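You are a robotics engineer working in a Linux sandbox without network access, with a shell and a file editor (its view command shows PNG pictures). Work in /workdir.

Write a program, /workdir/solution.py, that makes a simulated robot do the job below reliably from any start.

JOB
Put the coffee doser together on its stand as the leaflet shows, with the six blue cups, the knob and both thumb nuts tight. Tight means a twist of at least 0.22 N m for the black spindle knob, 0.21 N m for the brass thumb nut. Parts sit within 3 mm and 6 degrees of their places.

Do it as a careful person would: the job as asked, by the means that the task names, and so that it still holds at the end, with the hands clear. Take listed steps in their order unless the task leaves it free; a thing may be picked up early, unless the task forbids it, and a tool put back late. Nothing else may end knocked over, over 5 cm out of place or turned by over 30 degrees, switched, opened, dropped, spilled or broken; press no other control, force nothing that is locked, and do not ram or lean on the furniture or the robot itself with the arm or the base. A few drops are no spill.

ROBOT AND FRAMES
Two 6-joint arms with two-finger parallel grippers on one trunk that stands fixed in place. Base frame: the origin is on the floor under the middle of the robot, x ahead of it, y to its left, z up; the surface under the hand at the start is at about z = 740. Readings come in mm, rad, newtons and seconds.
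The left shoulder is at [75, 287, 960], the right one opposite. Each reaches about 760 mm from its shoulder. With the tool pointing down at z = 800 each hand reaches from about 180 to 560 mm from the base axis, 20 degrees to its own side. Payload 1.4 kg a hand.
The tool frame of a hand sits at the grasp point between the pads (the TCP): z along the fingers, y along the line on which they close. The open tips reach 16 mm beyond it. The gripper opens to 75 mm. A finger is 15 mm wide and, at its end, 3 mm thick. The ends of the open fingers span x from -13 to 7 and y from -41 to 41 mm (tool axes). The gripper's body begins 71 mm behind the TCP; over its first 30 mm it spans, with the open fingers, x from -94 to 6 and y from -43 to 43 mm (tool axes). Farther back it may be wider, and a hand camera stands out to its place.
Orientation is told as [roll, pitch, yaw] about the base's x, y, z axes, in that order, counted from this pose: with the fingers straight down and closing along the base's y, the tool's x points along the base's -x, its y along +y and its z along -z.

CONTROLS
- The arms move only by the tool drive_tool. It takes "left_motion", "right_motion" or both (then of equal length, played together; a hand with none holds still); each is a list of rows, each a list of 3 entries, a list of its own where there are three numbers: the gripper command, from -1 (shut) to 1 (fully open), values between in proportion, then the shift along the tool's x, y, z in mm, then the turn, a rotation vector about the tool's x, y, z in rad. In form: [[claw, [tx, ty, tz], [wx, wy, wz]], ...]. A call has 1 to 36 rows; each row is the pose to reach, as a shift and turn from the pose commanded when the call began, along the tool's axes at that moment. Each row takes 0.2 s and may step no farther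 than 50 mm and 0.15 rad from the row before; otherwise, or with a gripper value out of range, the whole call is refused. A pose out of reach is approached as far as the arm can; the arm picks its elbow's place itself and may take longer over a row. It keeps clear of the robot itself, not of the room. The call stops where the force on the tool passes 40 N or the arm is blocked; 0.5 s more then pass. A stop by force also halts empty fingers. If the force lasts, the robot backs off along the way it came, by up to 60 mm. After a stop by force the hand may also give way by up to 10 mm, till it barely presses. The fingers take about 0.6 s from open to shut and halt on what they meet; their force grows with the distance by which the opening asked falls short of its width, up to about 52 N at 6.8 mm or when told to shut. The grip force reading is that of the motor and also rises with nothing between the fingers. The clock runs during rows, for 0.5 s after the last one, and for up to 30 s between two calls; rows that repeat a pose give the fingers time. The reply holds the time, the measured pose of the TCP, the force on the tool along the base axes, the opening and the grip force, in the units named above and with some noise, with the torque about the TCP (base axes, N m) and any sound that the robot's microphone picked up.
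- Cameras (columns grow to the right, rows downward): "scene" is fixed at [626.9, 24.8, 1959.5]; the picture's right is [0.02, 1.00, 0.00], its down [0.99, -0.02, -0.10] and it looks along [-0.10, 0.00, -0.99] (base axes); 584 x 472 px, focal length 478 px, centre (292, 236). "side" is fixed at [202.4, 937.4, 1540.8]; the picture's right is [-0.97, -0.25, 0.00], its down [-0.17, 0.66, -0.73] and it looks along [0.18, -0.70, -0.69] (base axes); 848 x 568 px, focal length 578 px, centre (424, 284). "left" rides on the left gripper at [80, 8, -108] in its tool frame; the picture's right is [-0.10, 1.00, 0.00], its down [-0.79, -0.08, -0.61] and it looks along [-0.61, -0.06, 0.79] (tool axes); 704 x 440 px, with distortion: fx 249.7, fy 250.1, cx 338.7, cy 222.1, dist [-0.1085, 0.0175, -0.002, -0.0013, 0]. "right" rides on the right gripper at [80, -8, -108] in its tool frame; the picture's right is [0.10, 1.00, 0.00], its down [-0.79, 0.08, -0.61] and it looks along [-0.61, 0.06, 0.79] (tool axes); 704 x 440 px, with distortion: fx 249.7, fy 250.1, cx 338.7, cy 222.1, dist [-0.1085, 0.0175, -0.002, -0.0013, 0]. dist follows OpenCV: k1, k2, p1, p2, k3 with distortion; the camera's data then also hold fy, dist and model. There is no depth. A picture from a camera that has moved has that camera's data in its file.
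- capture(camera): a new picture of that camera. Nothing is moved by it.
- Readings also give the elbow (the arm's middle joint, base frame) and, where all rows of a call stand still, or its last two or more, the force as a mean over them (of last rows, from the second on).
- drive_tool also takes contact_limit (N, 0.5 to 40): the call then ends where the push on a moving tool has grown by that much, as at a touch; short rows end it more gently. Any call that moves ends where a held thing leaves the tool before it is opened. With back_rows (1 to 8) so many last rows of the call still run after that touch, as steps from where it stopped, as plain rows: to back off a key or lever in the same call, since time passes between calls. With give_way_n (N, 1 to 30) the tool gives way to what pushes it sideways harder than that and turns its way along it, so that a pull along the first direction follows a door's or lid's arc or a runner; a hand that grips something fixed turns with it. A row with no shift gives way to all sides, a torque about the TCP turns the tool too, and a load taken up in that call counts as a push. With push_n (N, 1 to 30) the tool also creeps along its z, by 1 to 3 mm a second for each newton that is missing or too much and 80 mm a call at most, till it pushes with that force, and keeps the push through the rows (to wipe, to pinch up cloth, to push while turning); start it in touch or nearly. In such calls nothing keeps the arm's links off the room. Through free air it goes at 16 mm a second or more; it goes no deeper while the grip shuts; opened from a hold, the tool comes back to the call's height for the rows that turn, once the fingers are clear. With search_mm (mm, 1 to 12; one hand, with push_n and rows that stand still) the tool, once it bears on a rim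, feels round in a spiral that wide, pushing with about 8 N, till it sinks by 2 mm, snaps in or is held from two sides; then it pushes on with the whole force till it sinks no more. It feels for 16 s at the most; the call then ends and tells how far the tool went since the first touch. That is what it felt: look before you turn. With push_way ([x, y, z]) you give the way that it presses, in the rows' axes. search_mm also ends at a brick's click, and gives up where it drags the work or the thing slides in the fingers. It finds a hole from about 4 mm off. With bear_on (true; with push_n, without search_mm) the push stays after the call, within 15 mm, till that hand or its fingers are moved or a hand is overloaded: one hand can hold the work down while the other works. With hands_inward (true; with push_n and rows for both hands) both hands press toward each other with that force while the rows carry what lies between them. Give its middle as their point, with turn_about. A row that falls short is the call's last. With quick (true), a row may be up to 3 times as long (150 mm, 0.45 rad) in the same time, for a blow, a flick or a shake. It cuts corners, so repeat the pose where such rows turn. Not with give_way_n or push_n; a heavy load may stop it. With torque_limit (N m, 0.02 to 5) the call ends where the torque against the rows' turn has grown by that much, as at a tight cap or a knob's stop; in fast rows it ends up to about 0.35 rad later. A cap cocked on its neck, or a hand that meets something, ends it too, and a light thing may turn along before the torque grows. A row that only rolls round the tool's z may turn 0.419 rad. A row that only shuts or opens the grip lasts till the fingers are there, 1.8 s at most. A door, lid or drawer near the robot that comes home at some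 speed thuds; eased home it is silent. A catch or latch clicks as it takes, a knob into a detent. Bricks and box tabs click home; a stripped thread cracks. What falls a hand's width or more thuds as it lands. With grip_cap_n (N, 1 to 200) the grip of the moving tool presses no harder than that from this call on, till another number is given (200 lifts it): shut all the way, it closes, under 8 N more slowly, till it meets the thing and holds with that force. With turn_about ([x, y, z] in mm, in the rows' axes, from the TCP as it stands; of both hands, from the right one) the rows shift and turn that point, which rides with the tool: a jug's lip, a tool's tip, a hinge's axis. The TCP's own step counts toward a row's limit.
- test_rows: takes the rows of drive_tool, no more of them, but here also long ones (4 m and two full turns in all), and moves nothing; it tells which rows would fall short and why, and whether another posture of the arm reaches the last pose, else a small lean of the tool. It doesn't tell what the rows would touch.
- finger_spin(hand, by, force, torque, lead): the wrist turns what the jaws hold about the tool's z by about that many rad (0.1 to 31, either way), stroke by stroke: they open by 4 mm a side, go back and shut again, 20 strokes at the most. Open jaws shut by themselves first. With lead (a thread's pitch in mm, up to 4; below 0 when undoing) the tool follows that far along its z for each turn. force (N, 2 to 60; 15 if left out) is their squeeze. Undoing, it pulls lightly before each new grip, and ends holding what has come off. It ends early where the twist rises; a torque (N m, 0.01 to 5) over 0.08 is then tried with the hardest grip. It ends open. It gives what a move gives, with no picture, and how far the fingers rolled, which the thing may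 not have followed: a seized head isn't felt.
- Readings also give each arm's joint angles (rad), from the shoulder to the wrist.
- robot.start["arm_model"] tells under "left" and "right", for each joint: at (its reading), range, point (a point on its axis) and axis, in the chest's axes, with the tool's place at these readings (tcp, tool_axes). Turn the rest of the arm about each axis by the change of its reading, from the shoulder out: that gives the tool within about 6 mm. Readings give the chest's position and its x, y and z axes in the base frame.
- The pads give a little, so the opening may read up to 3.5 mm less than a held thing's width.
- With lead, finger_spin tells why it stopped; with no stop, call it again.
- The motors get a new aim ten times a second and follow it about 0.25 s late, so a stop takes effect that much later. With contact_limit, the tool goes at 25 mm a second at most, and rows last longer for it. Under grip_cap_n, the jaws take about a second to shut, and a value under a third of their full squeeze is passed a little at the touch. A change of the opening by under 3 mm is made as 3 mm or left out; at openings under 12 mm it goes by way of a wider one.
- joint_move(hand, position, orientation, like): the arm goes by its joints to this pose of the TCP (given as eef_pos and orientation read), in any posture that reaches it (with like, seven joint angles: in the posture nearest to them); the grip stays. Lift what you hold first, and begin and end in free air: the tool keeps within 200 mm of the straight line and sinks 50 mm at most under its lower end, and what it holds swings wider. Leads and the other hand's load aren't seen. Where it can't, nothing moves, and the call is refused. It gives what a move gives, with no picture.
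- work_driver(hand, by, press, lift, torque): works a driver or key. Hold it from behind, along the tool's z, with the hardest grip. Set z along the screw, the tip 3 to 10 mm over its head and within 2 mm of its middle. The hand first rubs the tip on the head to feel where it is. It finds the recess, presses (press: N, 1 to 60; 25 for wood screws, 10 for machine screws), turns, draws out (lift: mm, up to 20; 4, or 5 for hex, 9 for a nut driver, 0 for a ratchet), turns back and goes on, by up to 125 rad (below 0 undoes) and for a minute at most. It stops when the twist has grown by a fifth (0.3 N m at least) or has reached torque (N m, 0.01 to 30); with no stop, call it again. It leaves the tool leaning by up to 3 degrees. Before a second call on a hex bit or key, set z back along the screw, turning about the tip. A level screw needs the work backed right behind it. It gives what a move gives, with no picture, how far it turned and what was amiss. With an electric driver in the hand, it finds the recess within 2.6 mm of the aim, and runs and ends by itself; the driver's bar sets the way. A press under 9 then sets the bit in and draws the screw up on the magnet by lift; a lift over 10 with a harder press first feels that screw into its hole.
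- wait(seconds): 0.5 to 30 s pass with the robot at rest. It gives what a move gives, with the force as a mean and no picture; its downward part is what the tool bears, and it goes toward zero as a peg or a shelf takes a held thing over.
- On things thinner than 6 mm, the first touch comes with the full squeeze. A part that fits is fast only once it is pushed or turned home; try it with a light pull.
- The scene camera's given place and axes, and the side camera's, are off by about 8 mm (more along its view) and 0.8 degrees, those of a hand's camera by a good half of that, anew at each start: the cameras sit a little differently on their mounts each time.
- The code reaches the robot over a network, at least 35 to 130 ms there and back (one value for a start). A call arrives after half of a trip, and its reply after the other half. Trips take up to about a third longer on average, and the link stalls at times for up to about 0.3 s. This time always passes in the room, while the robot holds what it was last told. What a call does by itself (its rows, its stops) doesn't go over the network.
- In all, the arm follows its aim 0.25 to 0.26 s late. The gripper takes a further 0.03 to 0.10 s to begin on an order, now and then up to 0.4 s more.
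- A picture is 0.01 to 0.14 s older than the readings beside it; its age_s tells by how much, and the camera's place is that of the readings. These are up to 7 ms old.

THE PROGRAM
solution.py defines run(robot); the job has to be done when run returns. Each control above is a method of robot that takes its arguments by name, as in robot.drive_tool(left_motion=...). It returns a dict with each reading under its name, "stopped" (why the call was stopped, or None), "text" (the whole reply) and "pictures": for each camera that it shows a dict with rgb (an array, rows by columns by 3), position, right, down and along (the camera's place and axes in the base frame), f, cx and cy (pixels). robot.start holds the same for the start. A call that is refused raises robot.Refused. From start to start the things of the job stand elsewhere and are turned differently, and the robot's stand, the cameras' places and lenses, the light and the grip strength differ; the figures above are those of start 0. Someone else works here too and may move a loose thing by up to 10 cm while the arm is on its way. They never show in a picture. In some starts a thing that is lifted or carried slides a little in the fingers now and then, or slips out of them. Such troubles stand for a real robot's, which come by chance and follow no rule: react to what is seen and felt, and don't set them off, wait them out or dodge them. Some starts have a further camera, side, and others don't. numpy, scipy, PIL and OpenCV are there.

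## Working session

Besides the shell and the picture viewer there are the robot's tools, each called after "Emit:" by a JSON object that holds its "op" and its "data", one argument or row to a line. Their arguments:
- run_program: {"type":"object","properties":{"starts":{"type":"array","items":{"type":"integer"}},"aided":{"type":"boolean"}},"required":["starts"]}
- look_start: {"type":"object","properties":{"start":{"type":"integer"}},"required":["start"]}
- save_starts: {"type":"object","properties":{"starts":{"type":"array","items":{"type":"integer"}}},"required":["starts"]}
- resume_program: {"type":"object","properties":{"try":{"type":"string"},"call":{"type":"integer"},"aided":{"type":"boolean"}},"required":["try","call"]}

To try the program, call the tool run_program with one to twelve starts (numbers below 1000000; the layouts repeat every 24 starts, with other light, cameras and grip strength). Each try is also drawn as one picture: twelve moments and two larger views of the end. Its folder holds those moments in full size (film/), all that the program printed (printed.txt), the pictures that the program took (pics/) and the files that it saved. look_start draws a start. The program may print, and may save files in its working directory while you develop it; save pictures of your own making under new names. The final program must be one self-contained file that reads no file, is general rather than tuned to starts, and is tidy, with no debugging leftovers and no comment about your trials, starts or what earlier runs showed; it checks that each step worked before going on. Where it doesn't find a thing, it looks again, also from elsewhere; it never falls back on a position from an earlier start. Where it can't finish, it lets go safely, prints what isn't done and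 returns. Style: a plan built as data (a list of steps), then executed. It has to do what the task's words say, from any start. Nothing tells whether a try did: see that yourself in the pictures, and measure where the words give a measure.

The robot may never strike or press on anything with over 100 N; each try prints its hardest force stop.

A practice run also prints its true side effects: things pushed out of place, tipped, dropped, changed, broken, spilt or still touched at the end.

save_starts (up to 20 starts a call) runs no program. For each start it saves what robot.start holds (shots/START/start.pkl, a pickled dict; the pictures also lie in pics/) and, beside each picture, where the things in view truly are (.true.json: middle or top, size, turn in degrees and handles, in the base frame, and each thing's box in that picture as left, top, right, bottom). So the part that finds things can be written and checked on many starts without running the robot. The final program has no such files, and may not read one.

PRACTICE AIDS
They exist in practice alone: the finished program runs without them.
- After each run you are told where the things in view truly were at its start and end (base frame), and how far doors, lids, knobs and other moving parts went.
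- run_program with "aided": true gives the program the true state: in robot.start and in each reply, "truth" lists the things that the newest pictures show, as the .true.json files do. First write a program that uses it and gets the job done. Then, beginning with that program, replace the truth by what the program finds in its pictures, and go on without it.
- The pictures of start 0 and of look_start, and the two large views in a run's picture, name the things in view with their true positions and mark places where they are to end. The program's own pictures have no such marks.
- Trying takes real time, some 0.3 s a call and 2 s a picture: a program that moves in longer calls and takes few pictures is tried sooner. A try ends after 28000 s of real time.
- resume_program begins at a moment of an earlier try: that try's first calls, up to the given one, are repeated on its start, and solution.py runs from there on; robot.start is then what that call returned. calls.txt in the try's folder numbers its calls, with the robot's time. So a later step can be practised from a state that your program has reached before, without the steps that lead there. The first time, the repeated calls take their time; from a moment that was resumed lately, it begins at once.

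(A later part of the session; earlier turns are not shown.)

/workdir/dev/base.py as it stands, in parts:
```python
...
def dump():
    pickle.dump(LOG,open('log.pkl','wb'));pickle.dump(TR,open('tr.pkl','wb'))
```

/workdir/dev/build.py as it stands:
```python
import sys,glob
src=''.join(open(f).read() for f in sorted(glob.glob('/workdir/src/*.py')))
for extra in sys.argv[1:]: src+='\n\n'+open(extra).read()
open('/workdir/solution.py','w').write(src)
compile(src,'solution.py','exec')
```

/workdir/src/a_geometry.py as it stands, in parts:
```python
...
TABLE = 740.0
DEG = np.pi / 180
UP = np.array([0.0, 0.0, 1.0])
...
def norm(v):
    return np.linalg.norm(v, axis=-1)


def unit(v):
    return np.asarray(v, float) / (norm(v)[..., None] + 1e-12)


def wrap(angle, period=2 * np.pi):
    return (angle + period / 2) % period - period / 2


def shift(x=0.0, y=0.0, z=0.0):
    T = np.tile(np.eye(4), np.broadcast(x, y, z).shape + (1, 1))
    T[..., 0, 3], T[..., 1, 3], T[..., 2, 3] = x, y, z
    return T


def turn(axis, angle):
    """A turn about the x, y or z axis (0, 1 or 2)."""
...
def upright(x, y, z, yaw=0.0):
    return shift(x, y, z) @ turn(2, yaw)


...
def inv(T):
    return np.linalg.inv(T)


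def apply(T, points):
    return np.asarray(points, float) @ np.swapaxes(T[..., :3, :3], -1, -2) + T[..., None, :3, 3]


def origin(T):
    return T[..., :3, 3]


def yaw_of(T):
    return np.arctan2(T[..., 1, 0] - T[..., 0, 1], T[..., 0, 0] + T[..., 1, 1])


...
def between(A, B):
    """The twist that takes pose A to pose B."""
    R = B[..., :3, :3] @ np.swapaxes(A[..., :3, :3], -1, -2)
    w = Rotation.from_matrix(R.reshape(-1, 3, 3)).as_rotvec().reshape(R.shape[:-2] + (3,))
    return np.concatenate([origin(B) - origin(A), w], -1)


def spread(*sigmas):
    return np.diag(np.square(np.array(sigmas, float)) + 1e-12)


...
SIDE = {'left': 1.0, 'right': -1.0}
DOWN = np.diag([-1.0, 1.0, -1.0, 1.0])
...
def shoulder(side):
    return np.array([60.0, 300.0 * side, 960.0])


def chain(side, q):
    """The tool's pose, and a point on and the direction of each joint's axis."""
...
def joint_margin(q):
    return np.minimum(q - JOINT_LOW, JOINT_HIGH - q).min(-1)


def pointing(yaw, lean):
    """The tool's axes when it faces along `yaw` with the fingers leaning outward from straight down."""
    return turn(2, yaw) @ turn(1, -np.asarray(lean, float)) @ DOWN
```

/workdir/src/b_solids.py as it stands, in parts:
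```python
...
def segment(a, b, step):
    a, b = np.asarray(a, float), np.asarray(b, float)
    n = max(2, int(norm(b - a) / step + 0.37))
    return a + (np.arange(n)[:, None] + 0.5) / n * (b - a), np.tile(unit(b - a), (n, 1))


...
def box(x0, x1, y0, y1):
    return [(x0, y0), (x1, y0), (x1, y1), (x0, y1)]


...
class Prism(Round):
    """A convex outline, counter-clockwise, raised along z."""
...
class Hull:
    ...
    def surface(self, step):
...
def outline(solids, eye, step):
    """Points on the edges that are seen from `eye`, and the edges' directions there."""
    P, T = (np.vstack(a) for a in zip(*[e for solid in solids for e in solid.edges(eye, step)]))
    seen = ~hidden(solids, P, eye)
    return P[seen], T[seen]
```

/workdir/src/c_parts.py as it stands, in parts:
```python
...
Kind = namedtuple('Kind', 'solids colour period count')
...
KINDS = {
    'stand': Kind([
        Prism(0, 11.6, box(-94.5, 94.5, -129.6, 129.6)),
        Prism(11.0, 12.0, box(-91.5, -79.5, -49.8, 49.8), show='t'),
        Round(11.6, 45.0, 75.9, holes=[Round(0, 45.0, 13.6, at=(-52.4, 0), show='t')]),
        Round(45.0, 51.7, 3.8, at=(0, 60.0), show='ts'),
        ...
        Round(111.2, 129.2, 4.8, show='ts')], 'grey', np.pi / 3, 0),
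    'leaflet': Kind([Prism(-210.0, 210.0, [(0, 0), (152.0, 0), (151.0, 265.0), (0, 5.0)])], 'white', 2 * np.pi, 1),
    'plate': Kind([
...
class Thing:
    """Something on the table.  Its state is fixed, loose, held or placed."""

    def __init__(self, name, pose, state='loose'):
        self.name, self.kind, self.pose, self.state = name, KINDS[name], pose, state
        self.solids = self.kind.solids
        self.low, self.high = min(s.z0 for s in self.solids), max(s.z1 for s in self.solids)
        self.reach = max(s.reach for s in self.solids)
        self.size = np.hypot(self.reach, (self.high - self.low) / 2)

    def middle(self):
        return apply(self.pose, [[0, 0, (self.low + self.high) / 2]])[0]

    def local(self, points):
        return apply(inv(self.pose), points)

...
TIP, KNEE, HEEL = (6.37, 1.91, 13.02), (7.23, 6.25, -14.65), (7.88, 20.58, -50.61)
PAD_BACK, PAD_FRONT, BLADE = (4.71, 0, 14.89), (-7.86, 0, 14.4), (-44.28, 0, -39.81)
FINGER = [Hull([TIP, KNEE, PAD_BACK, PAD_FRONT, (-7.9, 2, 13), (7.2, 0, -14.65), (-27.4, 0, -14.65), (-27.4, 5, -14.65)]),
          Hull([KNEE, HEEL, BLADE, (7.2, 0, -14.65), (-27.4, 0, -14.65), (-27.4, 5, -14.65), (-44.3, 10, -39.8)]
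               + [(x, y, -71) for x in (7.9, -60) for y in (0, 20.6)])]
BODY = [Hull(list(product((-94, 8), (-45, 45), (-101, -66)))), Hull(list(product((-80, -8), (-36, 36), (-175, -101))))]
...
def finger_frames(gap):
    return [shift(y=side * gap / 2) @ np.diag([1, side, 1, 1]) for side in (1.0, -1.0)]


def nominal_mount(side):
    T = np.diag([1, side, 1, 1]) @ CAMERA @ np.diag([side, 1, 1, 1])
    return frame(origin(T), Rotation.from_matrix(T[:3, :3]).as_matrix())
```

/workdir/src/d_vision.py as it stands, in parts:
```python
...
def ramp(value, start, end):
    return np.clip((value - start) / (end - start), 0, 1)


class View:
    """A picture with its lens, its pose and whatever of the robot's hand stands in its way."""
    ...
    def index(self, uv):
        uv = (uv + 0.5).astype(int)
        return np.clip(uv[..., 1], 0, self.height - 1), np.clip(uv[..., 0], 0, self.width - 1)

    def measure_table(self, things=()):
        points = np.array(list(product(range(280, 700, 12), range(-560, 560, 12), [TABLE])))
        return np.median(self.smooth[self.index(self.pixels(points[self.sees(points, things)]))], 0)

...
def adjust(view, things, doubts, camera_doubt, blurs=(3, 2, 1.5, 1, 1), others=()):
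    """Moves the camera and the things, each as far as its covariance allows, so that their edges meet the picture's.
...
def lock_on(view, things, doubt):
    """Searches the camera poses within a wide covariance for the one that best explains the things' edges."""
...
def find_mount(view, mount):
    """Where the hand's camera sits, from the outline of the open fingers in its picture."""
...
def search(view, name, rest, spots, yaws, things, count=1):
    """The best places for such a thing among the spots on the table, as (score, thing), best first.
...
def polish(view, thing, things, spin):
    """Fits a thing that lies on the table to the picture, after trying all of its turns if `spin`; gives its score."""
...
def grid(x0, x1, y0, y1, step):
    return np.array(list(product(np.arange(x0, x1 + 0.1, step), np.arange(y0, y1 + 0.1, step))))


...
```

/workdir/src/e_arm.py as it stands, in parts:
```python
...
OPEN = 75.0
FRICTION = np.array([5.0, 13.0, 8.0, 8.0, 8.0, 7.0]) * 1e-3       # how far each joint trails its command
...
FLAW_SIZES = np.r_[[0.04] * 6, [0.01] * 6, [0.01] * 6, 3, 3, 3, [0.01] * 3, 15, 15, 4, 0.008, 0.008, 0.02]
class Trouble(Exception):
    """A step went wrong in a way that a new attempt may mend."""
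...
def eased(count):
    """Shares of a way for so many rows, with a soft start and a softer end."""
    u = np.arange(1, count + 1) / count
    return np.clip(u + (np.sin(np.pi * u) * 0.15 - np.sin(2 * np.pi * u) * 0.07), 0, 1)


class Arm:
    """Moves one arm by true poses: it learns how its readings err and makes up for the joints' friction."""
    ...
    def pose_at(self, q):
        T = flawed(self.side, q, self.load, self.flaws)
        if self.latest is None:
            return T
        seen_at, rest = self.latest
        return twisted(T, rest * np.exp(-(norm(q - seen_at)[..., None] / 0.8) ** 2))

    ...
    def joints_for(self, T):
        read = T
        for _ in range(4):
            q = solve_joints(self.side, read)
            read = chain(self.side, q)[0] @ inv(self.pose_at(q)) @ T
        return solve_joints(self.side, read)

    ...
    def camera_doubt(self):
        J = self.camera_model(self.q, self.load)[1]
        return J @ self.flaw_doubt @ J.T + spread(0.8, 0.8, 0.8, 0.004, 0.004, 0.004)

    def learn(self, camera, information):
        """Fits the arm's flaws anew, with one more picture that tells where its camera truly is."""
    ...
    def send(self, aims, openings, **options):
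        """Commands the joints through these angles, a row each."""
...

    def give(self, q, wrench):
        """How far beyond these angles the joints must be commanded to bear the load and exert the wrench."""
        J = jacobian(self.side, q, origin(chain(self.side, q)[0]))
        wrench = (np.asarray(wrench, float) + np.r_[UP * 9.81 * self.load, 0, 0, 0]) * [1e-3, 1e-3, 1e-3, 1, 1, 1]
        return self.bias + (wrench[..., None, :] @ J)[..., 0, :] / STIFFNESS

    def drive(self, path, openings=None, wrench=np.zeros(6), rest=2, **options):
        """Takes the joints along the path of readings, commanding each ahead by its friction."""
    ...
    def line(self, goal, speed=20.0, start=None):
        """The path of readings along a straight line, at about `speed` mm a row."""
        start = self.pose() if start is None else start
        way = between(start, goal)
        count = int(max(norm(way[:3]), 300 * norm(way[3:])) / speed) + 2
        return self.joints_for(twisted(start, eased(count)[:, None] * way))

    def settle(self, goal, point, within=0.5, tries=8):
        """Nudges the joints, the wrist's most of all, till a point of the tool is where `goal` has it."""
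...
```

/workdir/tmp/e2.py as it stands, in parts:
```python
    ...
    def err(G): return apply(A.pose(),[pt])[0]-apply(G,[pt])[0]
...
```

View /workdir/tmp/m.png

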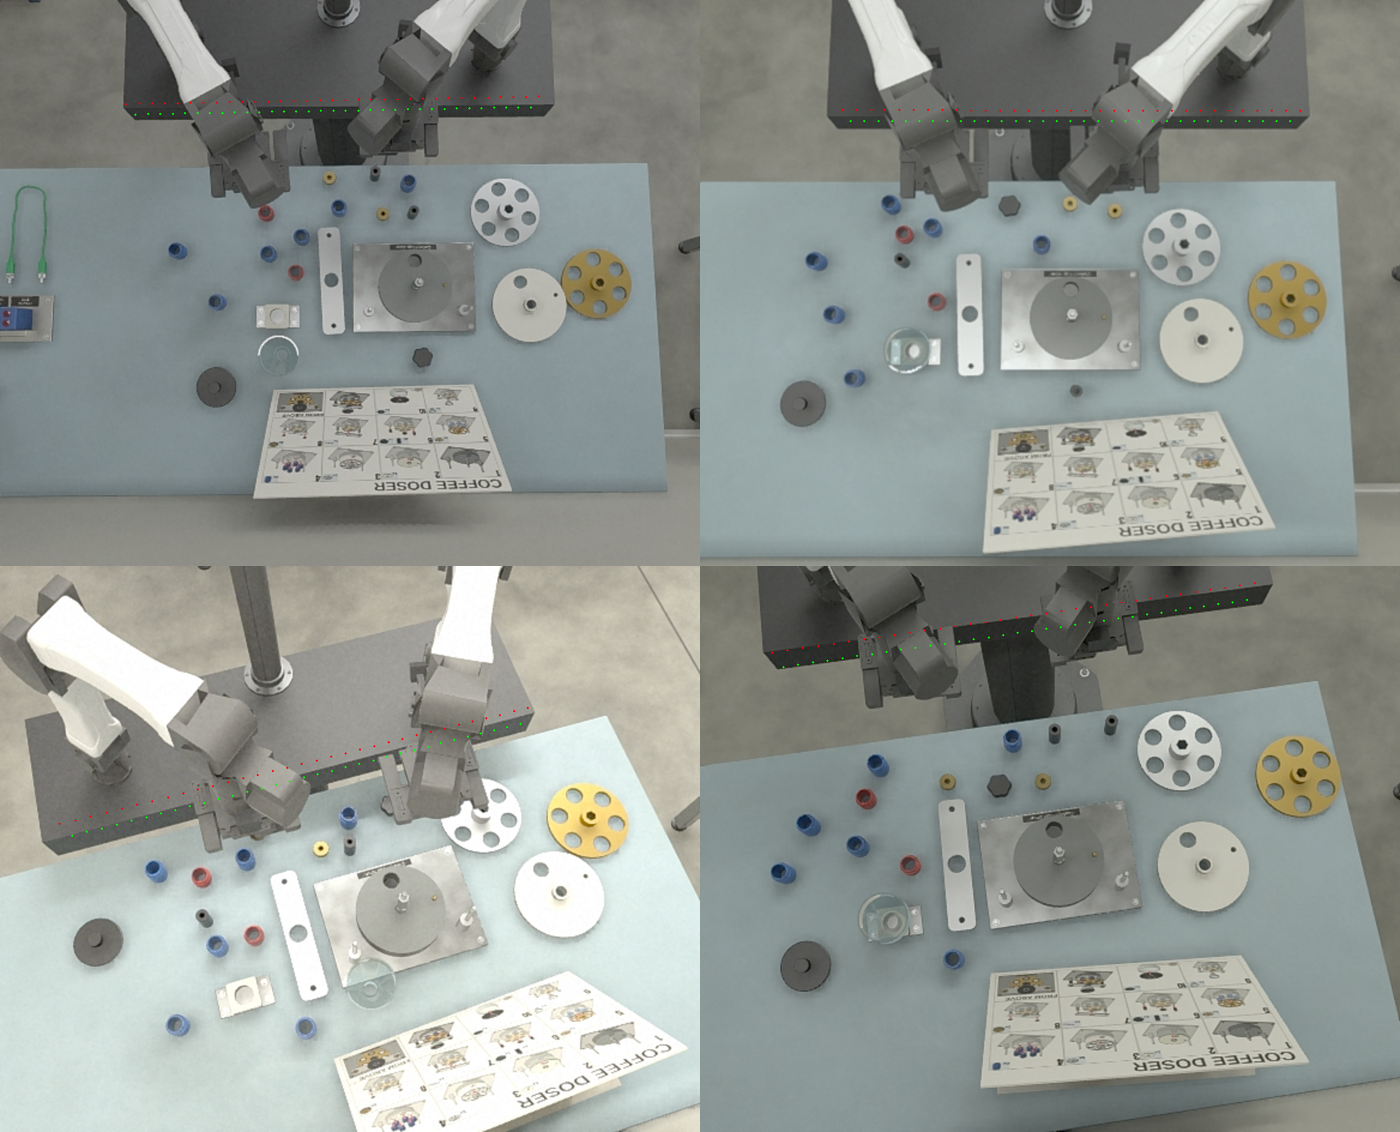

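```bash
cd /workdir; python3 - <<'E'
import re
p='src/c_parts.py';s=open(p).read()
s=s.replace("""    'leaflet': Kind(""","""    'platform': Kind([Prism(830.0, 895.0, box(-200.0, 162.0, -445.0, 445.0))], 'black', 2 * np.pi, 0),
    'leaflet': Kind(""")
s=s.replace("""    def __init__(self, name, pose, state='loose'):
        self.name, self.kind, self.pose, self.state = name, KINDS[name], pose, state
""","""    def __init__(self, name, pose):
        self.name, self.kind, self.pose = name, KINDS[name], pose
        self.state = 'fixed' if name in ('stand', 'spindle', 'platform', 'leaflet', 'holder') else 'loose'
""")
open(p,'w').write(s)
E
cat > src/f_bench.py <<'E'


# ---------------------------------------------------------------- looking at the bench

WORK_AREA = (150, 860, -620, 690)
SURE = {'stand': 1.4, 'leaflet': 1.0, 'holder': 1.3, 'hopper': 1.5}
DOUBTS = {'loose': spread(3, 3, 0, 0, 0, 0.04), 'placed': spread(0.4, 0.4, 0.3, 0.003, 0.003, 0.02),
          'held': spread(0.8, 0.8, 0.8, 0.015, 0.015, 0.02)}


def sure(name):
    """The score from which such a thing counts as seen."""
    return SURE.get(name, 1.9)


class Bench:
    """What is known of the things on the table, and the ways of finding it out."""

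    def __init__(self, robot):
        self.robot, self.things, self.table_colours = robot, [], {}
        self.arms = [Arm(robot, hand) for hand in SIDE]
        self.scene_pose = None

    def all(self, name, state=None):
        return [thing for thing in self.things if thing.name == name and state in (None, thing.state)]

    def one(self, name):
        return self.all(name)[0]

    def others(self, thing):
        return [other for other in self.things if other is not thing]

    def picture(self, camera):
        view = View(self.robot.capture(camera=camera)['pictures'][camera])
        view.table_colour = self.table_colours.get(camera)
        return view

    def overview(self):
        view = self.picture('scene')
        if view.table_colour is None:
            view.table_colour = self.table_colours['scene'] = view.measure_table()
        return view

    def hand_view(self, arm):
        view = self.picture(arm.hand)
        view.mount, view.gap, view.pose = arm.mount, arm.gap, arm.pose() @ arm.mount
        if arm.held:
            arm.held.pose = arm.pose() @ inv(arm.hold)
        return view

    def find(self, view, name, spots, count=1, without=None):
        """Things of this kind that the picture shows on the table, besides the known ones."""
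        things = self.others(without)
        rest, yaws = shift(z=TABLE), [0.0]
        if name == 'leaflet':
            rest, yaws = rest @ turn(0, np.pi / 2), np.arange(-12, 13, 3) * DEG
        elif name == 'stand':
            yaws = np.arange(-8, 9, 4) * DEG
        elif name == 'bridge':
            yaws = np.arange(0, 180, 6) * DEG
        found = search(view, name, rest, spots, yaws, things, count)
        for holder in self.all('holder') if name == 'hopper' else ():
            if norm(spots - origin(holder.pose)[:2]).min() < 10:
                hopper = Thing(name, holder.pose @ shift(z=6))
                found = sorted(found + [(polish(view, hopper, things, False) + 0.2, hopper)], key=lambda f: -f[0])
        print('   find', name, [(round(s, 2), origin(t.pose).round(1).tolist()) for s, t in found])  #dbg
        return [thing for score, thing in found[:count] if score > sure(name)]

    def take_stock(self, view):
        """Looks for whatever is still missing."""
        for name, kind in KINDS.items():
            if len(self.all(name)) < kind.count:
                spots = grid(*WORK_AREA, 7 if name in ('bridge', 'leaflet') else 4)
                self.things += self.find(view, name, spots, kind.count - len(self.all(name)))

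    def look(self, arm, view=None, doubts=None):
        """Takes a picture with the hand's camera and fits to it the hand's pose and those of the things in sight."""
        view = view or self.hand_view(arm)
        near = [thing for thing in self.things if thing.name not in ('leaflet', 'platform', 'holder')
                and norm(thing.middle() - origin(view.pose)) < 330 + 2 * thing.size]
        doubts = {**{thing: DOUBTS[thing.state] for thing in near if thing.state in DOUBTS}, **(doubts or {})}
        doubts.update({thing: spread(0, 0, 0, 0, 0, 0.05) for thing in near if thing.name == 'spindle'})
        doubt, before = arm.camera_doubt(), {thing: thing.pose for thing in near}
        if doubt[3:, 3:].trace() > 0.02 ** 2:
            lock_on(view, [thing for thing in near if thing.state != 'held'], doubt)
        predicted = arm.pose() @ arm.mount  #dbg
        view.support, information = adjust(view, near, doubts, doubt, others=[t for t in self.things if t not in near])
        if arm.held:
            arm.hold = inv(arm.held.pose) @ view.pose @ inv(arm.mount)
        for thing in near:
            if thing.state != 'held' and view.support.get(thing, 0) < 0.4:
                thing.pose = before[thing]
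        if any(share > 0.4 for thing, share in view.support.items() if thing.state != 'held'):
            arm.learn(view.pose, information)
        DEBUG.look(self, arm, view, predicted)  #dbg
        return view
E
cat > src/g_planner.py <<'E'


# ---------------------------------------------------------------- keeping clear of things

def hand_cloud(arm, opening, step):
    """Points on the hand in its tool frame, and the room that each of them needs."""
    if step not in SURFACES:
        SURFACES[step] = (np.vstack([hull.surface(step) for hull in FINGER]),
                          np.vstack([hull.surface(2.5 * step) for hull in BODY]))
    finger, body = SURFACES[step]
    camera = origin(arm.mount) - 6 * arm.mount[:3, 2]
    stalk = segment(camera, (0, 0, -150), 12)[0]
    points = np.vstack([apply(f, finger) for f in finger_frames(opening)] + [body, stalk, [camera]])
    return points, np.r_[np.tile(3 * ramp(finger[:, 2], -10, -50), 2), [5] * len(body), [11] * len(stalk), 18]


SURFACES = {}


def clearance(arm, q, opening, things, step=4.0, carried=None):
    """How near the arm comes to the table and to each of the things at each of these readings."""
    points, room = hand_cloud(arm, opening, step)
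    if carried is not None:
        points, room = np.vstack([points, carried]), np.r_[room, np.zeros(len(carried))]
    tool = arm.pose_at(q)
    read, joints, _ = chain(arm.side, q)
    shares = np.linspace(0, 1, 4)[:, None]
    links = [joints[:, k, None] + shares * (joints[:, k + 1, None] - joints[:, k, None]) * 0.8 ** (k == 2) for k in (2, 3)]
    points = np.concatenate([apply(tool, points), apply(tool @ inv(read), np.concatenate(links, 1))], 1)
    room = np.r_[room, [45] * 8]
    gaps = [(points[..., 2] - TABLE - room).min(1)]
    for thing in things:
        P, distance = thing.local(points), np.full(points.shape[:2], 60.0)
        near = (P[..., 2] < thing.high + 30 + room) & (norm(P[..., :2]) < thing.reach + 30 + room)
        if near.any():
            distance[near] = np.min([solid.distance(P[near]) for solid in thing.solids], 0) - room[np.nonzero(near)[1]]
        gaps.append(np.minimum(distance.min(1), 30) - (10 if thing.name in ('platform', 'leaflet') else 0))
    return np.array(gaps).T


def within_reach(arm, T):
    """The pose, drawn toward the shoulder as far as the arm needs."""
    inward = unit((shoulder(arm.side) - origin(T)) * [1, 1, 0])
    poses = shift(*(np.arange(0, 400, 4)[:, None] * inward).T) @ T
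    fits = joint_margin(arm.joints_for(poses)) > 0.06
    return poses[fits.argmax()]


def route(arm, goal, things):
    """A path of readings to the goal that passes above all things."""
    start, end, routes = arm.pose(), arm.joints_for(goal), []
    carried = None
    if arm.held:
        carried = apply(inv(arm.hold), outline(arm.held.solids, UP * 1e4, 6.0)[0])
        carried = np.vstack([carried, apply(inv(arm.hold), outline(arm.held.solids, UP * -1e4, 6.0)[0])])
    things = [thing for thing in things if thing is not arm.held]
    hang = 50 if arm.held else 20
    lowest = 0 if norm((origin(goal) - origin(start))[:2]) < 60 else TABLE + 100 + hang
    for height in (lowest, 900, 930, 960, 990, 1020, 1060, 1100):
        tops = [arm.joints_for(within_reach(arm, shift(z=max(height - T[2, 3], 0)) @ T)) if T[2, 3] < height else q
                for T, q in ((start, arm.q), (goal, end))]
        stops = np.array([arm.q, *tops, end])
        ends = between(arm.pose_at(stops[:-1]), arm.pose_at(stops[1:]))
        marks = np.r_[0, np.cumsum(np.maximum(norm(ends[:, :3]), 280 * norm(ends[:, 3:])) + 1e-6)]
        along = marks[-1] * eased(int(marks[-1] / 28) + 3)
        path = np.stack([np.interp(along, marks, joint) for joint in stops.T], 1)
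        dense = np.vstack([arm.q, np.stack([(np.vstack([arm.q, path[:-1]]) + path) / 2, path], 1).reshape(-1, 6)])
        gaps = clearance(arm, dense, max(arm.gap, arm.opening), things, 8.0, carried)
        away = np.r_[0, np.c_[(np.r_[0, along[:-1]] + along) / 2, along].ravel()][:, None]
        wanted = np.minimum(np.minimum(gaps[0] - 2 + 0.2 * away, gaps[-1] - 2 + 0.2 * (marks[-1] - away)), 18)
        routes.append((min((gaps - wanted).min(), 1000 * joint_margin(stops[1:3]).min()), path))
        if routes[-1][0] >= 0:
            break
    lack, path = max(routes, key=lambda r: r[0])
    if lack < 0: print('   route lacks', lack)  #dbg
    if lack < -12:
        raise Trouble(f'the {arm.hand} arm has no free way')
    return path


# ---------------------------------------------------------------- choosing grasps

# width: what the pads meet.  tip: the fingertips' height over the part's foot.  top: where the gripped face ends.
# spots: the places on the part to grip.  mass is in kg.
Grip = namedtuple('Grip', 'width tip top spots mass')
CENTRE = [(0, 0)]
GRIPS = {
    'plate': Grip(26.0, 12.5, 22.0, CENTRE, 0.0),
    'rotor': Grip(37.8, 14.0, 36.0, CENTRE, 0.0),
    'cup': Grip(32.8, 17.0, 36.0, CENTRE, 0.0),
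    'disc': Grip(31.4, 9.5, 24.0, CENTRE, 0.0),
    'spacer': Grip(21.2, 20.0, 45.0, CENTRE, 0.0),
    'knob': Grip(39.0, 7.0, 21.0, CENTRE, 0.0),
    'bridge': Grip(46.2, 2.5, 12.0, [(x, 0) for x in (-60, -30, 0, 30, 60)], 0.0),
    'nut': Grip(27.6, 3.5, 15.0, CENTRE, 0.0),
    'hopper': Grip(2.5, 68.0, 84.0, [(0, 39.0), (0, -39.0)], 0.0),
    'lid': Grip(22.4, 15.0, 31.0, CENTRE, 0.0),
}
LEANS = np.array([8, 16, 23, 30, 35, 40, 45, 50, 55, 60]) * DEG
YAWS = np.arange(36) * 10 * DEG
Grasp = namedtuple('Grasp', 'cost arm hold goal')


def holds_of(name):
    """The tool's poses in the part's frame, by lean, spot and yaw."""
    grip, poses = GRIPS[name], []
    for lean in LEANS:
        R = pointing(0, lean)
        lowest = apply(R, [PAD_BACK, TIP])[:, 2].min()
        ahead = apply(R, [(-1, 0, 14.6 - (grip.top - grip.tip) / 2)])[0, 0]
        poses.append([turn(2, YAWS) @ shift(x - ahead, y, grip.tip - lowest) @ R for x, y in grip.spots])
    return np.array(poses)


def grasp_costs(arm, name, pose, things, rise):
    """What each hold costs with the part at this pose: infinite where it is out of reach or hits something."""
    holds, grip = holds_of(name), GRIPS[name]
    q = arm.joints_for(pose @ holds)
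    margin = np.minimum(joint_margin(q), joint_margin(arm.joints_for(shift(z=rise) @ pose @ holds)))
    if name == 'bridge':
        margin[..., np.arange(36) % 18 > 0] = -1
    costs, fits = np.full(margin.shape, np.inf), margin > 0.03
    if fits.any():
        near = [thing for thing in things if norm(thing.middle() - origin(pose)) < thing.size + 300]
        gaps = clearance(arm, q[fits], grip.width + 8, near)
        itself = clearance(arm, q[fits], grip.width + 8, [Thing(name, pose)])[:, 1] if name != 'hopper' else 1
        crowding = 4 * np.exp(-gaps[:, 1:] / 3).sum(1) + 2 * np.exp(-gaps[:, 0] / 3)
        cost = crowding + 3 * np.exp(-margin[fits] / 0.12) + 0.6 * q[fits][:, 5] ** 2 + 0.6 * (q[fits][:, 4] - 1.57) ** 2
        costs[fits] = np.where((gaps.min(1) > 1) & (itself > 0), cost, np.inf)
    return costs + ((LEANS[:, None, None] - 20 * DEG) / (25 * DEG)) ** 2 / 2


def best_grasp(arm, name, at_start, at_goal, goal):
    """The cheapest hold that serves at both ends; the part may end in any of its like turns."""
    period = KINDS[name].period
    turns = np.arange(0, 36, int(round(period / YAWS[1])) or 1)
    total = np.array([at_start + np.roll(at_goal, -k, -1) for k in turns])
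    k, *index = np.unravel_index(total.argmin(), total.shape)
    return Grasp(total.min(), arm, holds_of(name)[tuple(index)], goal @ turn(2, YAWS[turns[k]]))
E
cat > dev/debug.py <<'E'
import pickle,os,time,sys
np.set_printoptions(precision=1,suppress=True,linewidth=200)
class Counting:
    def __init__(s,robot): s._r=robot; s.n=0; s.start=robot.start; s.Refused=robot.Refused; s.truth=None; s.t=0
    def __getattr__(s,k):
        f=getattr(s._r,k)
        def g(**kw):
            s.n+=1; r=f(**kw)
            if r.get('truth'): s.truth=r['truth']
            s.t=r.get('t',s.t)
            if k=='capture': s.pic=r['pictures'][kw['camera']]
            t=r.get('text','')
            odd=[l for l in t.split('\n') if l and not l.startswith(('t:','left_','right_','chest'))]
            if odd and k!='capture': print('   [%d %s] %s'%(s.n,k,' | '.join(odd)[:400]))
            return r
        return g
class Debug:
    looks=[]
    def look(s,bench,arm,view,predicted):
        r=bench.robot; d=between(predicted,view.pose)
        sup=' '.join('%s%.2f'%(t.name[:3],v) for t,v in view.support.items() if t.state!='loose' or norm(t.middle()-origin(arm.pose()))<100)
        print('   look#%d %s d'%(r.n,arm.hand[0]),d[:3],d[3:]*1e3,sup)
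        s.looks.append(dict(n=r.n,hand=arm.hand,pose=view.pose,mount=arm.mount,gap=arm.gap,q=arm.q,load=arm.load,things=[(t.name,t.pose,t.state) for t in bench.things],pic={k:v for k,v in r.pic.items() if k!='rgb'},truth=r.truth))
        pickle.dump(s.looks,open('looks.pkl','wb'))
    def truth(s,bench,name):
        return [(t['centre'],t['yaw'],t['tilt']) for t in (bench.robot.truth or []) if name in t['name']]
    def save(s,bench,tag):
        robot=bench.robot
        bench.robot=None
        for a in bench.arms: a.robot=None
        try:
            import copyreg
            st=dict(things=[(t.name,t.pose,t.state) for t in bench.things],tc=bench.table_colours,arms=[{k:(bench.things.index(v) if k=='held' and v else v) for k,v in a.__dict__.items() if k not in('reply','robot')} for a in bench.arms],n=robot.n)
            pickle.dump(st,open('state_%s.pkl'%tag,'wb')); print('== state',tag,'call',robot.n,'t',robot.t)
        finally:
            bench.robot=robot
            for a in bench.arms: a.robot=robot
    def load(s,bench,st):
        bench.things=[]
        for n,p,state in st['things']:
            t=Thing(n,p);t.state=state;bench.things.append(t)
        bench.table_colours=st['tc']
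        for a,d in zip(bench.arms,st['arms']):
            a.__dict__.update(d)
            if d['held'] is not None: a.held=bench.things[d['held']]
        bench.robot.n=st['n']
DEBUG=Debug()
E
cat > src/h_skills.py <<'E'


# ---------------------------------------------------------------- getting ready

def parking_pose(arm):
    yaw = arm.side * 83 * DEG
    return shift(*shoulder(arm.side)) @ turn(2, yaw) @ shift(240, 0, 70) @ pointing(0, 0)


def park(bench, arm):
    if norm(origin(arm.pose()) - origin(parking_pose(arm))) > 40:
        arm.drive(route(arm, parking_pose(arm), bench.things))


def travel(bench, arm, goal):
    for other in bench.arms:
        if other is not arm:
            park(bench, other)
    arm.drive(route(arm, goal, bench.things))


def calibrate(bench, arm):
    """Looks at the stand from several postures, to learn where the camera sits and how the arm's readings err."""
    stand, mounts = origin(bench.one('stand').pose), []
    towards = np.arctan2(*(stand - shoulder(arm.side))[1::-1])
    for i, (ahead, aside, height, yaw, lean) in enumerate([
            (-30, 0, 250, 0, 12), (-40, 90, 200, -35, 30), (-130, 0, 150, 0, 35), (-40, -90, 200, 35, 30),
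            (-150, -120, 130, 50, 8), (-150, 120, 130, -50, 8), (20, 0, 190, 0, 42)]):
        pose = upright(*stand, towards) @ shift(ahead, aside, height) @ pointing(yaw * DEG, lean * DEG)
        travel(bench, arm, within_reach(arm, pose))
        view = bench.hand_view(arm)
        if i == 0:
            arm.mount = view.mount = find_mount(view, arm.mount)
            view.pose = arm.pose() @ arm.mount
            print('   mount', between(nominal_mount(arm.side), arm.mount) * [1, 1, 1, 1e3, 1e3, 1e3])  #dbg
        bench.look(arm, view)
        if i == 0:
            bench.table_colours[arm.hand] = view.measure_table(bench.things)


def prepare(bench):
    bench.things.append(Thing('platform', np.eye(4)))
    for arm in bench.arms:
        park(bench, arm)
        arm.anchor()
    bench.take_stock(bench.overview())
    bench.things.append(Thing('spindle', bench.one('stand').pose))
    for arm in bench.arms[::-1]:
        calibrate(bench, arm)
    bench.one('platform').pose = shift(*np.mean([arm.flaws[24:26] for arm in bench.arms], 0))
E
python3 - <<'E'
p='/workdir/src/e_arm.py';s=open(p).read()
s=s.replace("""    def give(self, q, wrench):""","""    def anchor(self):
        \"\"\"Commands the present pose outright, so that the command is known again.  Only for free air.\"\"\"
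        self.aim, T = self.q.copy(), chain(self.side, self.q)[0]
        angles = Rotation.from_matrix((T @ DOWN)[:3, :3]).as_euler('xyz')
        self.read(self.robot.joint_move(hand=self.hand, position=origin(T).tolist(), orientation=angles.tolist()))

    def give(self, q, wrench):""")
open(p,'w').write(s)
E
cat > tmp/e3.py <<'E'
def run(robot):
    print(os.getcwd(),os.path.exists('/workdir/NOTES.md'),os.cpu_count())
    t0=time.time()
    bench=Bench(Counting(robot)); prepare(bench)
    for a in bench.arms: print(a.hand,(a.flaws/FLAW_SIZES))
    print('spindle yaw',yaw_of(bench.one('spindle').pose)/DEG,'stand',origin(bench.one('stand').pose),yaw_of(bench.one('stand').pose)/DEG,time.time()-t0)
    DEBUG.save(bench,'ready')
E
python3 dev/build.py dev/debug.py tmp/e3.py; python3 - <<'E'
import pickle
for s in range(24):
    d=pickle.load(open(f'/workdir/shots/{s}/start.pkl','rb'));print([int(x) for x in list(d['left_eef_pos'])+list(d['right_eef_pos'])],end=' ')
E
```

```text
[250, 106, 1014, 301, -139, 1014] [255, 98, 1014, 256, -97, 1014] [275, 445, 1013, 301, -151, 1019] [278, 187, 1014, 289, -418, 1012] [280, 180, 1014, 265, -60, 1015] [267, 48, 1016, 276, -185, 1014] [271, 40, 1015, 289, -163, 1014] [285, 170, 1015, 258, -91, 1014] [254, 93, 1013, 282, -172, 1014] [254, 99, 1015, 253, -105, 1014] [306, 297, 1014, 316, -235, 1014] [264, 73, 1015, 322, -226, 1014] [262, 80, 1015, 292, -163, 1014] [266, 68, 1015, 315, -235, 1014] [298, 153, 1014, 258, -91, 1014] [305, 297, 1014, 277, -279, 1014] [305, 300, 1013, 289, -266, 1014] [271, 41, 1015, 283, -273, 1014] [278, 439, 1019, 278, -185, 1014] [292, 159, 1014, 257, -94, 1014] [299, 145, 1015, 253, -103, 1013] [296, 149, 1015, 251, -109, 1014] [302, 142, 1014, 261, -461, 1012] [321, 231, 1014, 285, -433, 1012] 
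```

Emit:
{"op": "run_program", "data": {
  "starts": [0],
  "aided": true
}}

```text
start 0: the program ran to its end; ended at 98 s after 35 calls; force stops 0; side effects: none; picture: runs/010_start0/film.png
truly, at the start (base frame, mm): white wear plate middle [558.0, 400.0, 751.0], turned -70.0 degrees; cup rotor middle [357.0, 356.0, 758.0], turned -76.0 degrees; blue dosing cup middle [296.0, 146.0, 762.0], turned -45.0 degrees; blue dosing cup middle [548.0, -260.0, 762.0], turned 94.0 degrees; blue dosing cup middle [447.0, -153.0, 762.0], turned 161.0 degrees; blue dosing cup middle [349.0, -3.0, 762.0], turned -54.0 degrees; blue dosing cup middle [411.0, -82.0, 762.0], turned 4.0 degrees; blue dosing cup middle [439.0, -346.0, 762.0], turned 157.0 degrees; gold top disc middle [513.0, 546.0, 752.0], turned -85.0 degrees; black spacer middle [360.0, 155.0, 762.0], turned 34.0 degrees; black spacer middle [275.0, 75.0, 762.0], turned -4.0 degrees; hopper bridge middle [502.0, -20.0, 746.0], turned 3.0 degrees; clear hopper middle [660.0, -123.0, 782.0], turned -93.0 degrees; hopper lid middle [725.0, -262.0, 755.0], turned -141.0 degrees; black spindle knob middle [667.0, 170.0, 751.0], turned -48.0 degrees; brass thumb nut middle [279.0, -23.0, 747.0], turned 128.0 degrees
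truly, at the end (base frame, mm): white wear plate middle [558.0, 400.0, 751.0], turned -70.0 degrees; cup rotor middle [357.0, 356.0, 758.0], turned -76.0 degrees; blue dosing cup middle [296.0, 146.0, 762.0], turned -45.0 degrees; blue dosing cup middle [548.0, -260.0, 762.0], turned 94.0 degrees; blue dosing cup middle [447.0, -153.0, 762.0], turned 161.0 degrees; blue dosing cup middle [349.0, -3.0, 762.0], turned -54.0 degrees; blue dosing cup middle [411.0, -82.0, 762.0], turned 4.0 degrees; blue dosing cup middle [439.0, -346.0, 762.0], turned 157.0 degrees; gold top disc middle [513.0, 546.0, 752.0], turned -85.0 degrees; black spacer middle [360.0, 155.0, 762.0], turned 34.0 degrees; black spacer middle [275.0, 75.0, 762.0], turned -4.0 degrees; hopper bridge middle [502.0, -20.0, 746.0], turned 3.0 degrees; clear hopper middle [660.0, -123.0, 782.0], turned -93.0 degrees; hopper lid middle [725.0, -262.0, 755.0], turned -141.0 degrees; black spindle knob middle [667.0, 170.0, 751.0], turned -48.0 degrees; brass thumb nut middle [279.0, -23.0, 747.0], turned 128.0 degrees

   look#9 r d [ 1.2 -0.6 -3.9] [-13.3  -1.   -2.9] sta0.68 spi0.47
   [10 drive_tool] right joints allow a turn about the tool's z of: [2.094, -2.094]
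   look#11 r d [-0.8  0.3 -2.8] [-9.3 -3.5  2. ] sta0.62 spi0.52
   [12 drive_tool] right joints allow a turn about the tool's z of: [0.0, -1.222]
   look#13 r d [-1.9 -1.  -0.1] [-2.6 -4.6 -0.6] sta0.66 spi0.36
   [14 drive_tool] right joints allow a turn about the tool's z of: [0.0, -0.873]
   look#15 r d [ 0.7 -1.5  0.1] [ 1.9  2.8 -4. ] sta0.74 spi0.25
   [16 drive_tool] right joints allow a turn about the tool's z of: [0.873, -0.175]
   look#17 r d [0.6 0.5 0.3] [ 2.5 -1.  -1.2] sta0.69 spi0.49
   [18 drive_tool] right joints allow a turn about the tool's z of: [1.92, -2.094]
   look#19 r d [-1.5 -1.5  0.3] [-1.6 -2.9  2.3] sta0.65 spi0.44
   [20 drive_tool] right joints allow a turn about the tool's z of: [2.094, -2.269]
   [21 drive_tool] right joints allow a turn about the tool's z of: [2.094, -2.269]
   [22 drive_tool] left joints allow a turn about the tool's z of: [2.094, -2.094]
   mount [-0.   3.3 -1.5 -4.2 -2.8  4.8]
   look#23 l d [-10.7   4.6  -1.1] [  0.8 -45.3   3.9] sta0.70 spi0.38
   [24 drive_tool] left joints allow a turn about the tool's z of: [1.222, -2.967]
   look#25 l d [-3.1 -2.2  0.3] [10.3 -3.7  0.2] sta0.63 spi0.46
   [26 drive_tool] left joints allow a turn about the tool's z of: [2.094, -2.094]
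   look#27 l d [-2.1  2.1  2. ] [ -8.8 -11.7   1.2] sta0.66 spi0.53
   [28 drive_tool] left joints allow a turn about the tool's z of: [2.967, -1.222]
   look#29 l d [-2.2 -3.  -2.6] [  2.7 -12.1  -3.6] sta0.70 spi0.41
   [30 drive_tool] left joints allow a turn about the tool's z of: [3.316, -0.873]
   look#31 l d [ 0.7  0.4 -0. ] [ 7.2 -3.   2.1] sta0.66 spi0.47
   [32 drive_tool] left joints allow a turn about the tool's z of: [0.873, -3.316]
   look#33 l d [0.  0.8 0.2] [ 2.3 -5.8  0.5] sta0.65 spi0.28
   [34 drive_tool] left joints allow a turn about the tool's z of: [2.094, -2.094]
   look#35 l d [-0.4 -0.1 -0.5] [ 1.3 -0.8  1.1] sta0.64 spi0.36
left [ 0.3 -0.5  0.2 -1.3  0.6  0.3  0.   0.   0.3  0.4  0.3 -0.   0.   0.  -0.1  0.1 -0.4  0.1  0.1  0.3 -0.   0.1 -0.1 -0.1 -1.   0.5  0.1  0.1 -0.3 -0.1]
right [ 0.2  0.2 -0.7  1.   0.2 -1.5  0.   0.1  0.1  0.6 -0.   0.  -1.3  0.1  0.3 -0.1  0.1 -0.2  0.3  0.3 -0.3  0.   0.2 -0.4 -0.2  0.5 -0.  -0.8 -0.2  0.1]
spindle yaw -2.9693730562534473 stand [510.8 161.4 740. ] -0.6477221798715631 82.76604413986206
== state ready call 35 t 97.8
```

```bash
cd /workdir; head -22 runs/010_start0/printed.txt | cut -c1-220; sed -i "s/if l and not l.startswith(('t:','left_','right_','chest'))/if l and not l.startswith(('t:','left_','right_','chest')) and 'joints allow' not in l/" dev/debug.py
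cat > src/i_handling.py <<'E'


# ---------------------------------------------------------------- taking and placing

def raised(T, height):
    return shift(z=height) @ T


def choose(bench, thing, goal, rise):
    things, grasps = bench.others(thing), []
    for arm in bench.arms:
        at_start = grasp_costs(arm, thing.name, thing.pose, things, 30)
        grasps.append(best_grasp(arm, thing.name, at_start, grasp_costs(arm, thing.name, goal, things, rise), goal))
    return min(grasps, key=lambda grasp: grasp.cost)


def set_fingers(arm, opening, rows=3):
    arm.send([arm.aim] * rows, [opening] * rows)


def pick(bench, thing, grasp):
    arm, grip = grasp.arm, GRIPS[thing.name]
    arm.opening = min(grip.width + 24, OPEN)
    travel(bench, arm, within_reach(arm, raised(thing.pose @ grasp.hold, thing.high - grip.tip + 35)))
    yaw = yaw_of(thing.pose)
    bench.look(arm)
    if not thing.kind.period:
        thing.pose = upright(*origin(thing.pose), yaw)
    point = apply(inv(grasp.hold), [(0, 0, grip.tip)])[0]
    arm.drive(arm.line(raised(thing.pose @ grasp.hold, thing.high - grip.tip + 5), 12), grip.width + 12)
    arm.drive(arm.line(raised(thing.pose @ grasp.hold, 2), 7))
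    bench.look(arm, doubts={thing: spread(1, 1, 0, 0, 0, 0.02)})
    print('   settle', arm.settle(thing.pose @ grasp.hold, point, 1.0, 4), between(arm.pose(), thing.pose @ grasp.hold) * [1, 1, 1, 1e3, 1e3, 1e3])  #dbg
    set_fingers(arm, 0.0, 5)
    print('   gap', arm.gap, arm.reply[arm.hand + '_grasp_force'])  #dbg
    thing.state, arm.held, arm.hold = 'held', thing, inv(thing.pose) @ arm.pose()
    bench.look(arm)
    print('   hold', between(grasp.hold, arm.hold) * [1, 1, 1, 1e3, 1e3, 1e3])  #dbg
    arm.load = grip.mass
    arm.drive(arm.line(within_reach(arm, raised(arm.pose(), 45)), 10))
    print('   lag', (arm.aim - arm.q - FRICTION * arm.drag) * 1e3, arm.reply[arm.hand + '_ft_force'], arm.gap)  #dbg


def part_pose(arm):
    return arm.pose() @ inv(arm.hold)


def wiggle(arm, part, radius, twist, force, rows=20):
    """Presses the held part down while it circles round this pose and turns to and fro."""
    u = np.arange(1, rows + 1) / rows
    a, size = 2 * np.pi * u * rows / 8, np.minimum(1.3 * u + 0.2, 1) * (u < 0.95)
    poses = shift(radius * size * np.cos(a), radius * size * np.sin(a)) @ part @ turn(2, twist * size * np.sin(0.7 * a))
    arm.drive(arm.joints_for(poses @ arm.hold), wrench=[0, 0, -force, 0, 0, 0])


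def insert(bench, arm, goal, mouth, twist=0.0):
    """Lowers the held part into its place, from `mouth` mm above it, where it first meets something."""
    thing, foot = arm.held, apply(inv(arm.hold), [(0, 0, 0)])[0]
    hold = arm.hold  #dbg
    travel(bench, arm, raised(goal, mouth + 18) @ arm.hold)
    bench.look(arm)
    arm.drive(arm.line(raised(goal, mouth + 3.5) @ arm.hold, 5))
    bench.look(arm)
    print('   slid', between(hold, arm.hold) * [1, 1, 1, 1e3, 1e3, 1e3])  #dbg
    arm.settle(raised(goal, mouth + 2.5) @ arm.hold, foot, 0.5, 5)
    stuck = 0
    while True:
        miss = between(goal, part_pose(arm))
        print('   at', miss[:3], miss[3:] * 1e3, arm.reply[arm.hand + '_ft_force'], arm.gap)  #dbg
        if miss[2] < 1.2:
            return
        level = max(miss[2] - 12, -3)
        arm.drive(arm.line(raised(goal, level) @ arm.hold, 4, raised(goal, miss[2]) @ arm.hold))
        height = between(goal, part_pose(arm))[2]
        if height - level > 4.2:
            stuck += 1
            print('   stuck', between(goal, part_pose(arm)) * [1, 1, 1, 1e3, 1e3, 1e3])  #dbg
            if stuck > 5:
                raise Trouble(f'the {thing.name} does not go in')
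            wiggle(arm, raised(goal, height - 1), 1.0 + 0.6 * stuck, twist * (1 + 0.3 * stuck), 2.0)


def let_go(bench, arm, state):
    thing, pose = arm.held, arm.pose()
    thing.pose, thing.state = part_pose(arm), state
    arm.held, arm.load = None, 0.0
    arm.drive([arm.q], rest=0)
    set_fingers(arm, GRIPS[thing.name].width + 10)
    arm.drive(arm.line(within_reach(arm, raised(pose, thing.high - GRIPS[thing.name].tip + 25)), 10))
E
cat > tmp/e4.py <<'E'
def fit(bench,thing,goal,mouth,twist=0):
    g=choose(bench,thing,goal,mouth+20)
    print('**',thing.name,g.arm.hand,'cost %.1f lean %.0f yaw %.0f -> %.0f'%(g.cost,np.degrees(np.arccos(-g.hold[2,2])),wrap(yaw_of(thing.pose@g.hold@DOWN))/DEG,wrap(yaw_of(g.goal@g.hold@DOWN))/DEG))
    pick(bench,thing,g); insert(bench,g.arm,g.goal,mouth,twist); let_go(bench,g.arm,'placed')
    thing.pose=g.goal
    bench.look(g.arm); print('   end',between(g.goal,thing.pose)*[1,1,1,1e3,1e3,1e3],DEBUG.truth(bench,thing.name)[:6])
def run(robot):
    bench=Bench(Counting(robot)); DEBUG.load(bench,pickle.load(open('/workdir/runs/010_start0/state_ready.pkl','rb')))
    S=bench.one('stand').pose
    fit(bench,bench.one('plate'),raised(S,45),84,3*DEG); DEBUG.save(bench,'plate')
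    fit(bench,bench.one('rotor'),raised(bench.one('spindle').pose,55),74,4*DEG); DEBUG.save(bench,'rotor')
E
python3 dev/build.py dev/debug.py tmp/e4.py; tail -3 runs/010_start0/calls.txt
```

```text
/workdir/runs/010_start0 True 2
   [1 drive_tool] left joints allow a turn about the tool's z of: [1.745, -1.745]
   [3 drive_tool] right joints allow a turn about the tool's z of: [1.92, -1.92]
   find stand [(np.float64(1.93), [510.8, 161.4, 740.0])]
   find leaflet [(np.float64(2.15), [720.0, 71.2, 740.0])]
   find plate [(np.float64(2.54), [553.5, 405.7, 740.0])]
   find disc [(np.float64(2.58), [509.8, 550.9, 740.0])]
   find rotor [(np.float64(2.52), [351.7, 364.0, 740.0])]
   find bridge [(np.float64(2.82), [493.2, -13.6, 740.0])]
   find lid [(np.float64(2.42), [713.2, -256.6, 740.0])]
   find holder [(np.float64(2.27), [567.8, -128.8, 740.0])]
   find cup [(np.float64(2.81), [289.8, 154.2, 740.0]), (np.float64(2.75), [341.7, 4.9, 740.0]), (np.float64(2.71), [437.4, -144.8, 740.0]), (np.float64(2.68), [402.9, -74.7, 740.0]), (np.float64(2.62), [537.6, -252.3, 7
   find red cup [(np.float64(2.8), [475.9, -87.6, 740.0]), (np.float64(2.8), [348.1, -150.7, 740.0])]
   find knob [(np.float64(2.86), [659.6, 174.0, 740.0])]
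   find nut [(np.float64(2.51), [352.6, 99.1, 740.0]), (np.float64(2.41), [270.8, -14.6, 740.0])]
   find spacer [(np.float64(2.55), [352.3, 163.3, 740.0]), (np.float64(2.43), [266.9, 84.0, 740.0])]
   find hopper [(np.float64(2.28), [649.8, -119.3, 740.0]), (np.float64(1.63), [571.4, -131.3, 746.0])]
   [6 drive_tool] right joints allow a turn about the tool's z of: [2.094, -2.094]
   mount [-2.7 -0.4  3.  -1.3 -0.4 -4.9]
   look#7 r d [2.4 1.  3.6] [-46.2  14.3  59.6] sta0.66 spi0.44
   [8 drive_tool] right joints allow a turn about the tool's z of: [1.222, 0.0]
   look#9 r d [ 1.2 -0.6 -3.9] [-13.3  -1.   -2.9] sta0.68 spi0.47
33 93.9 s capture
34 97.8 s drive_tool
35 97.9 s capture
```

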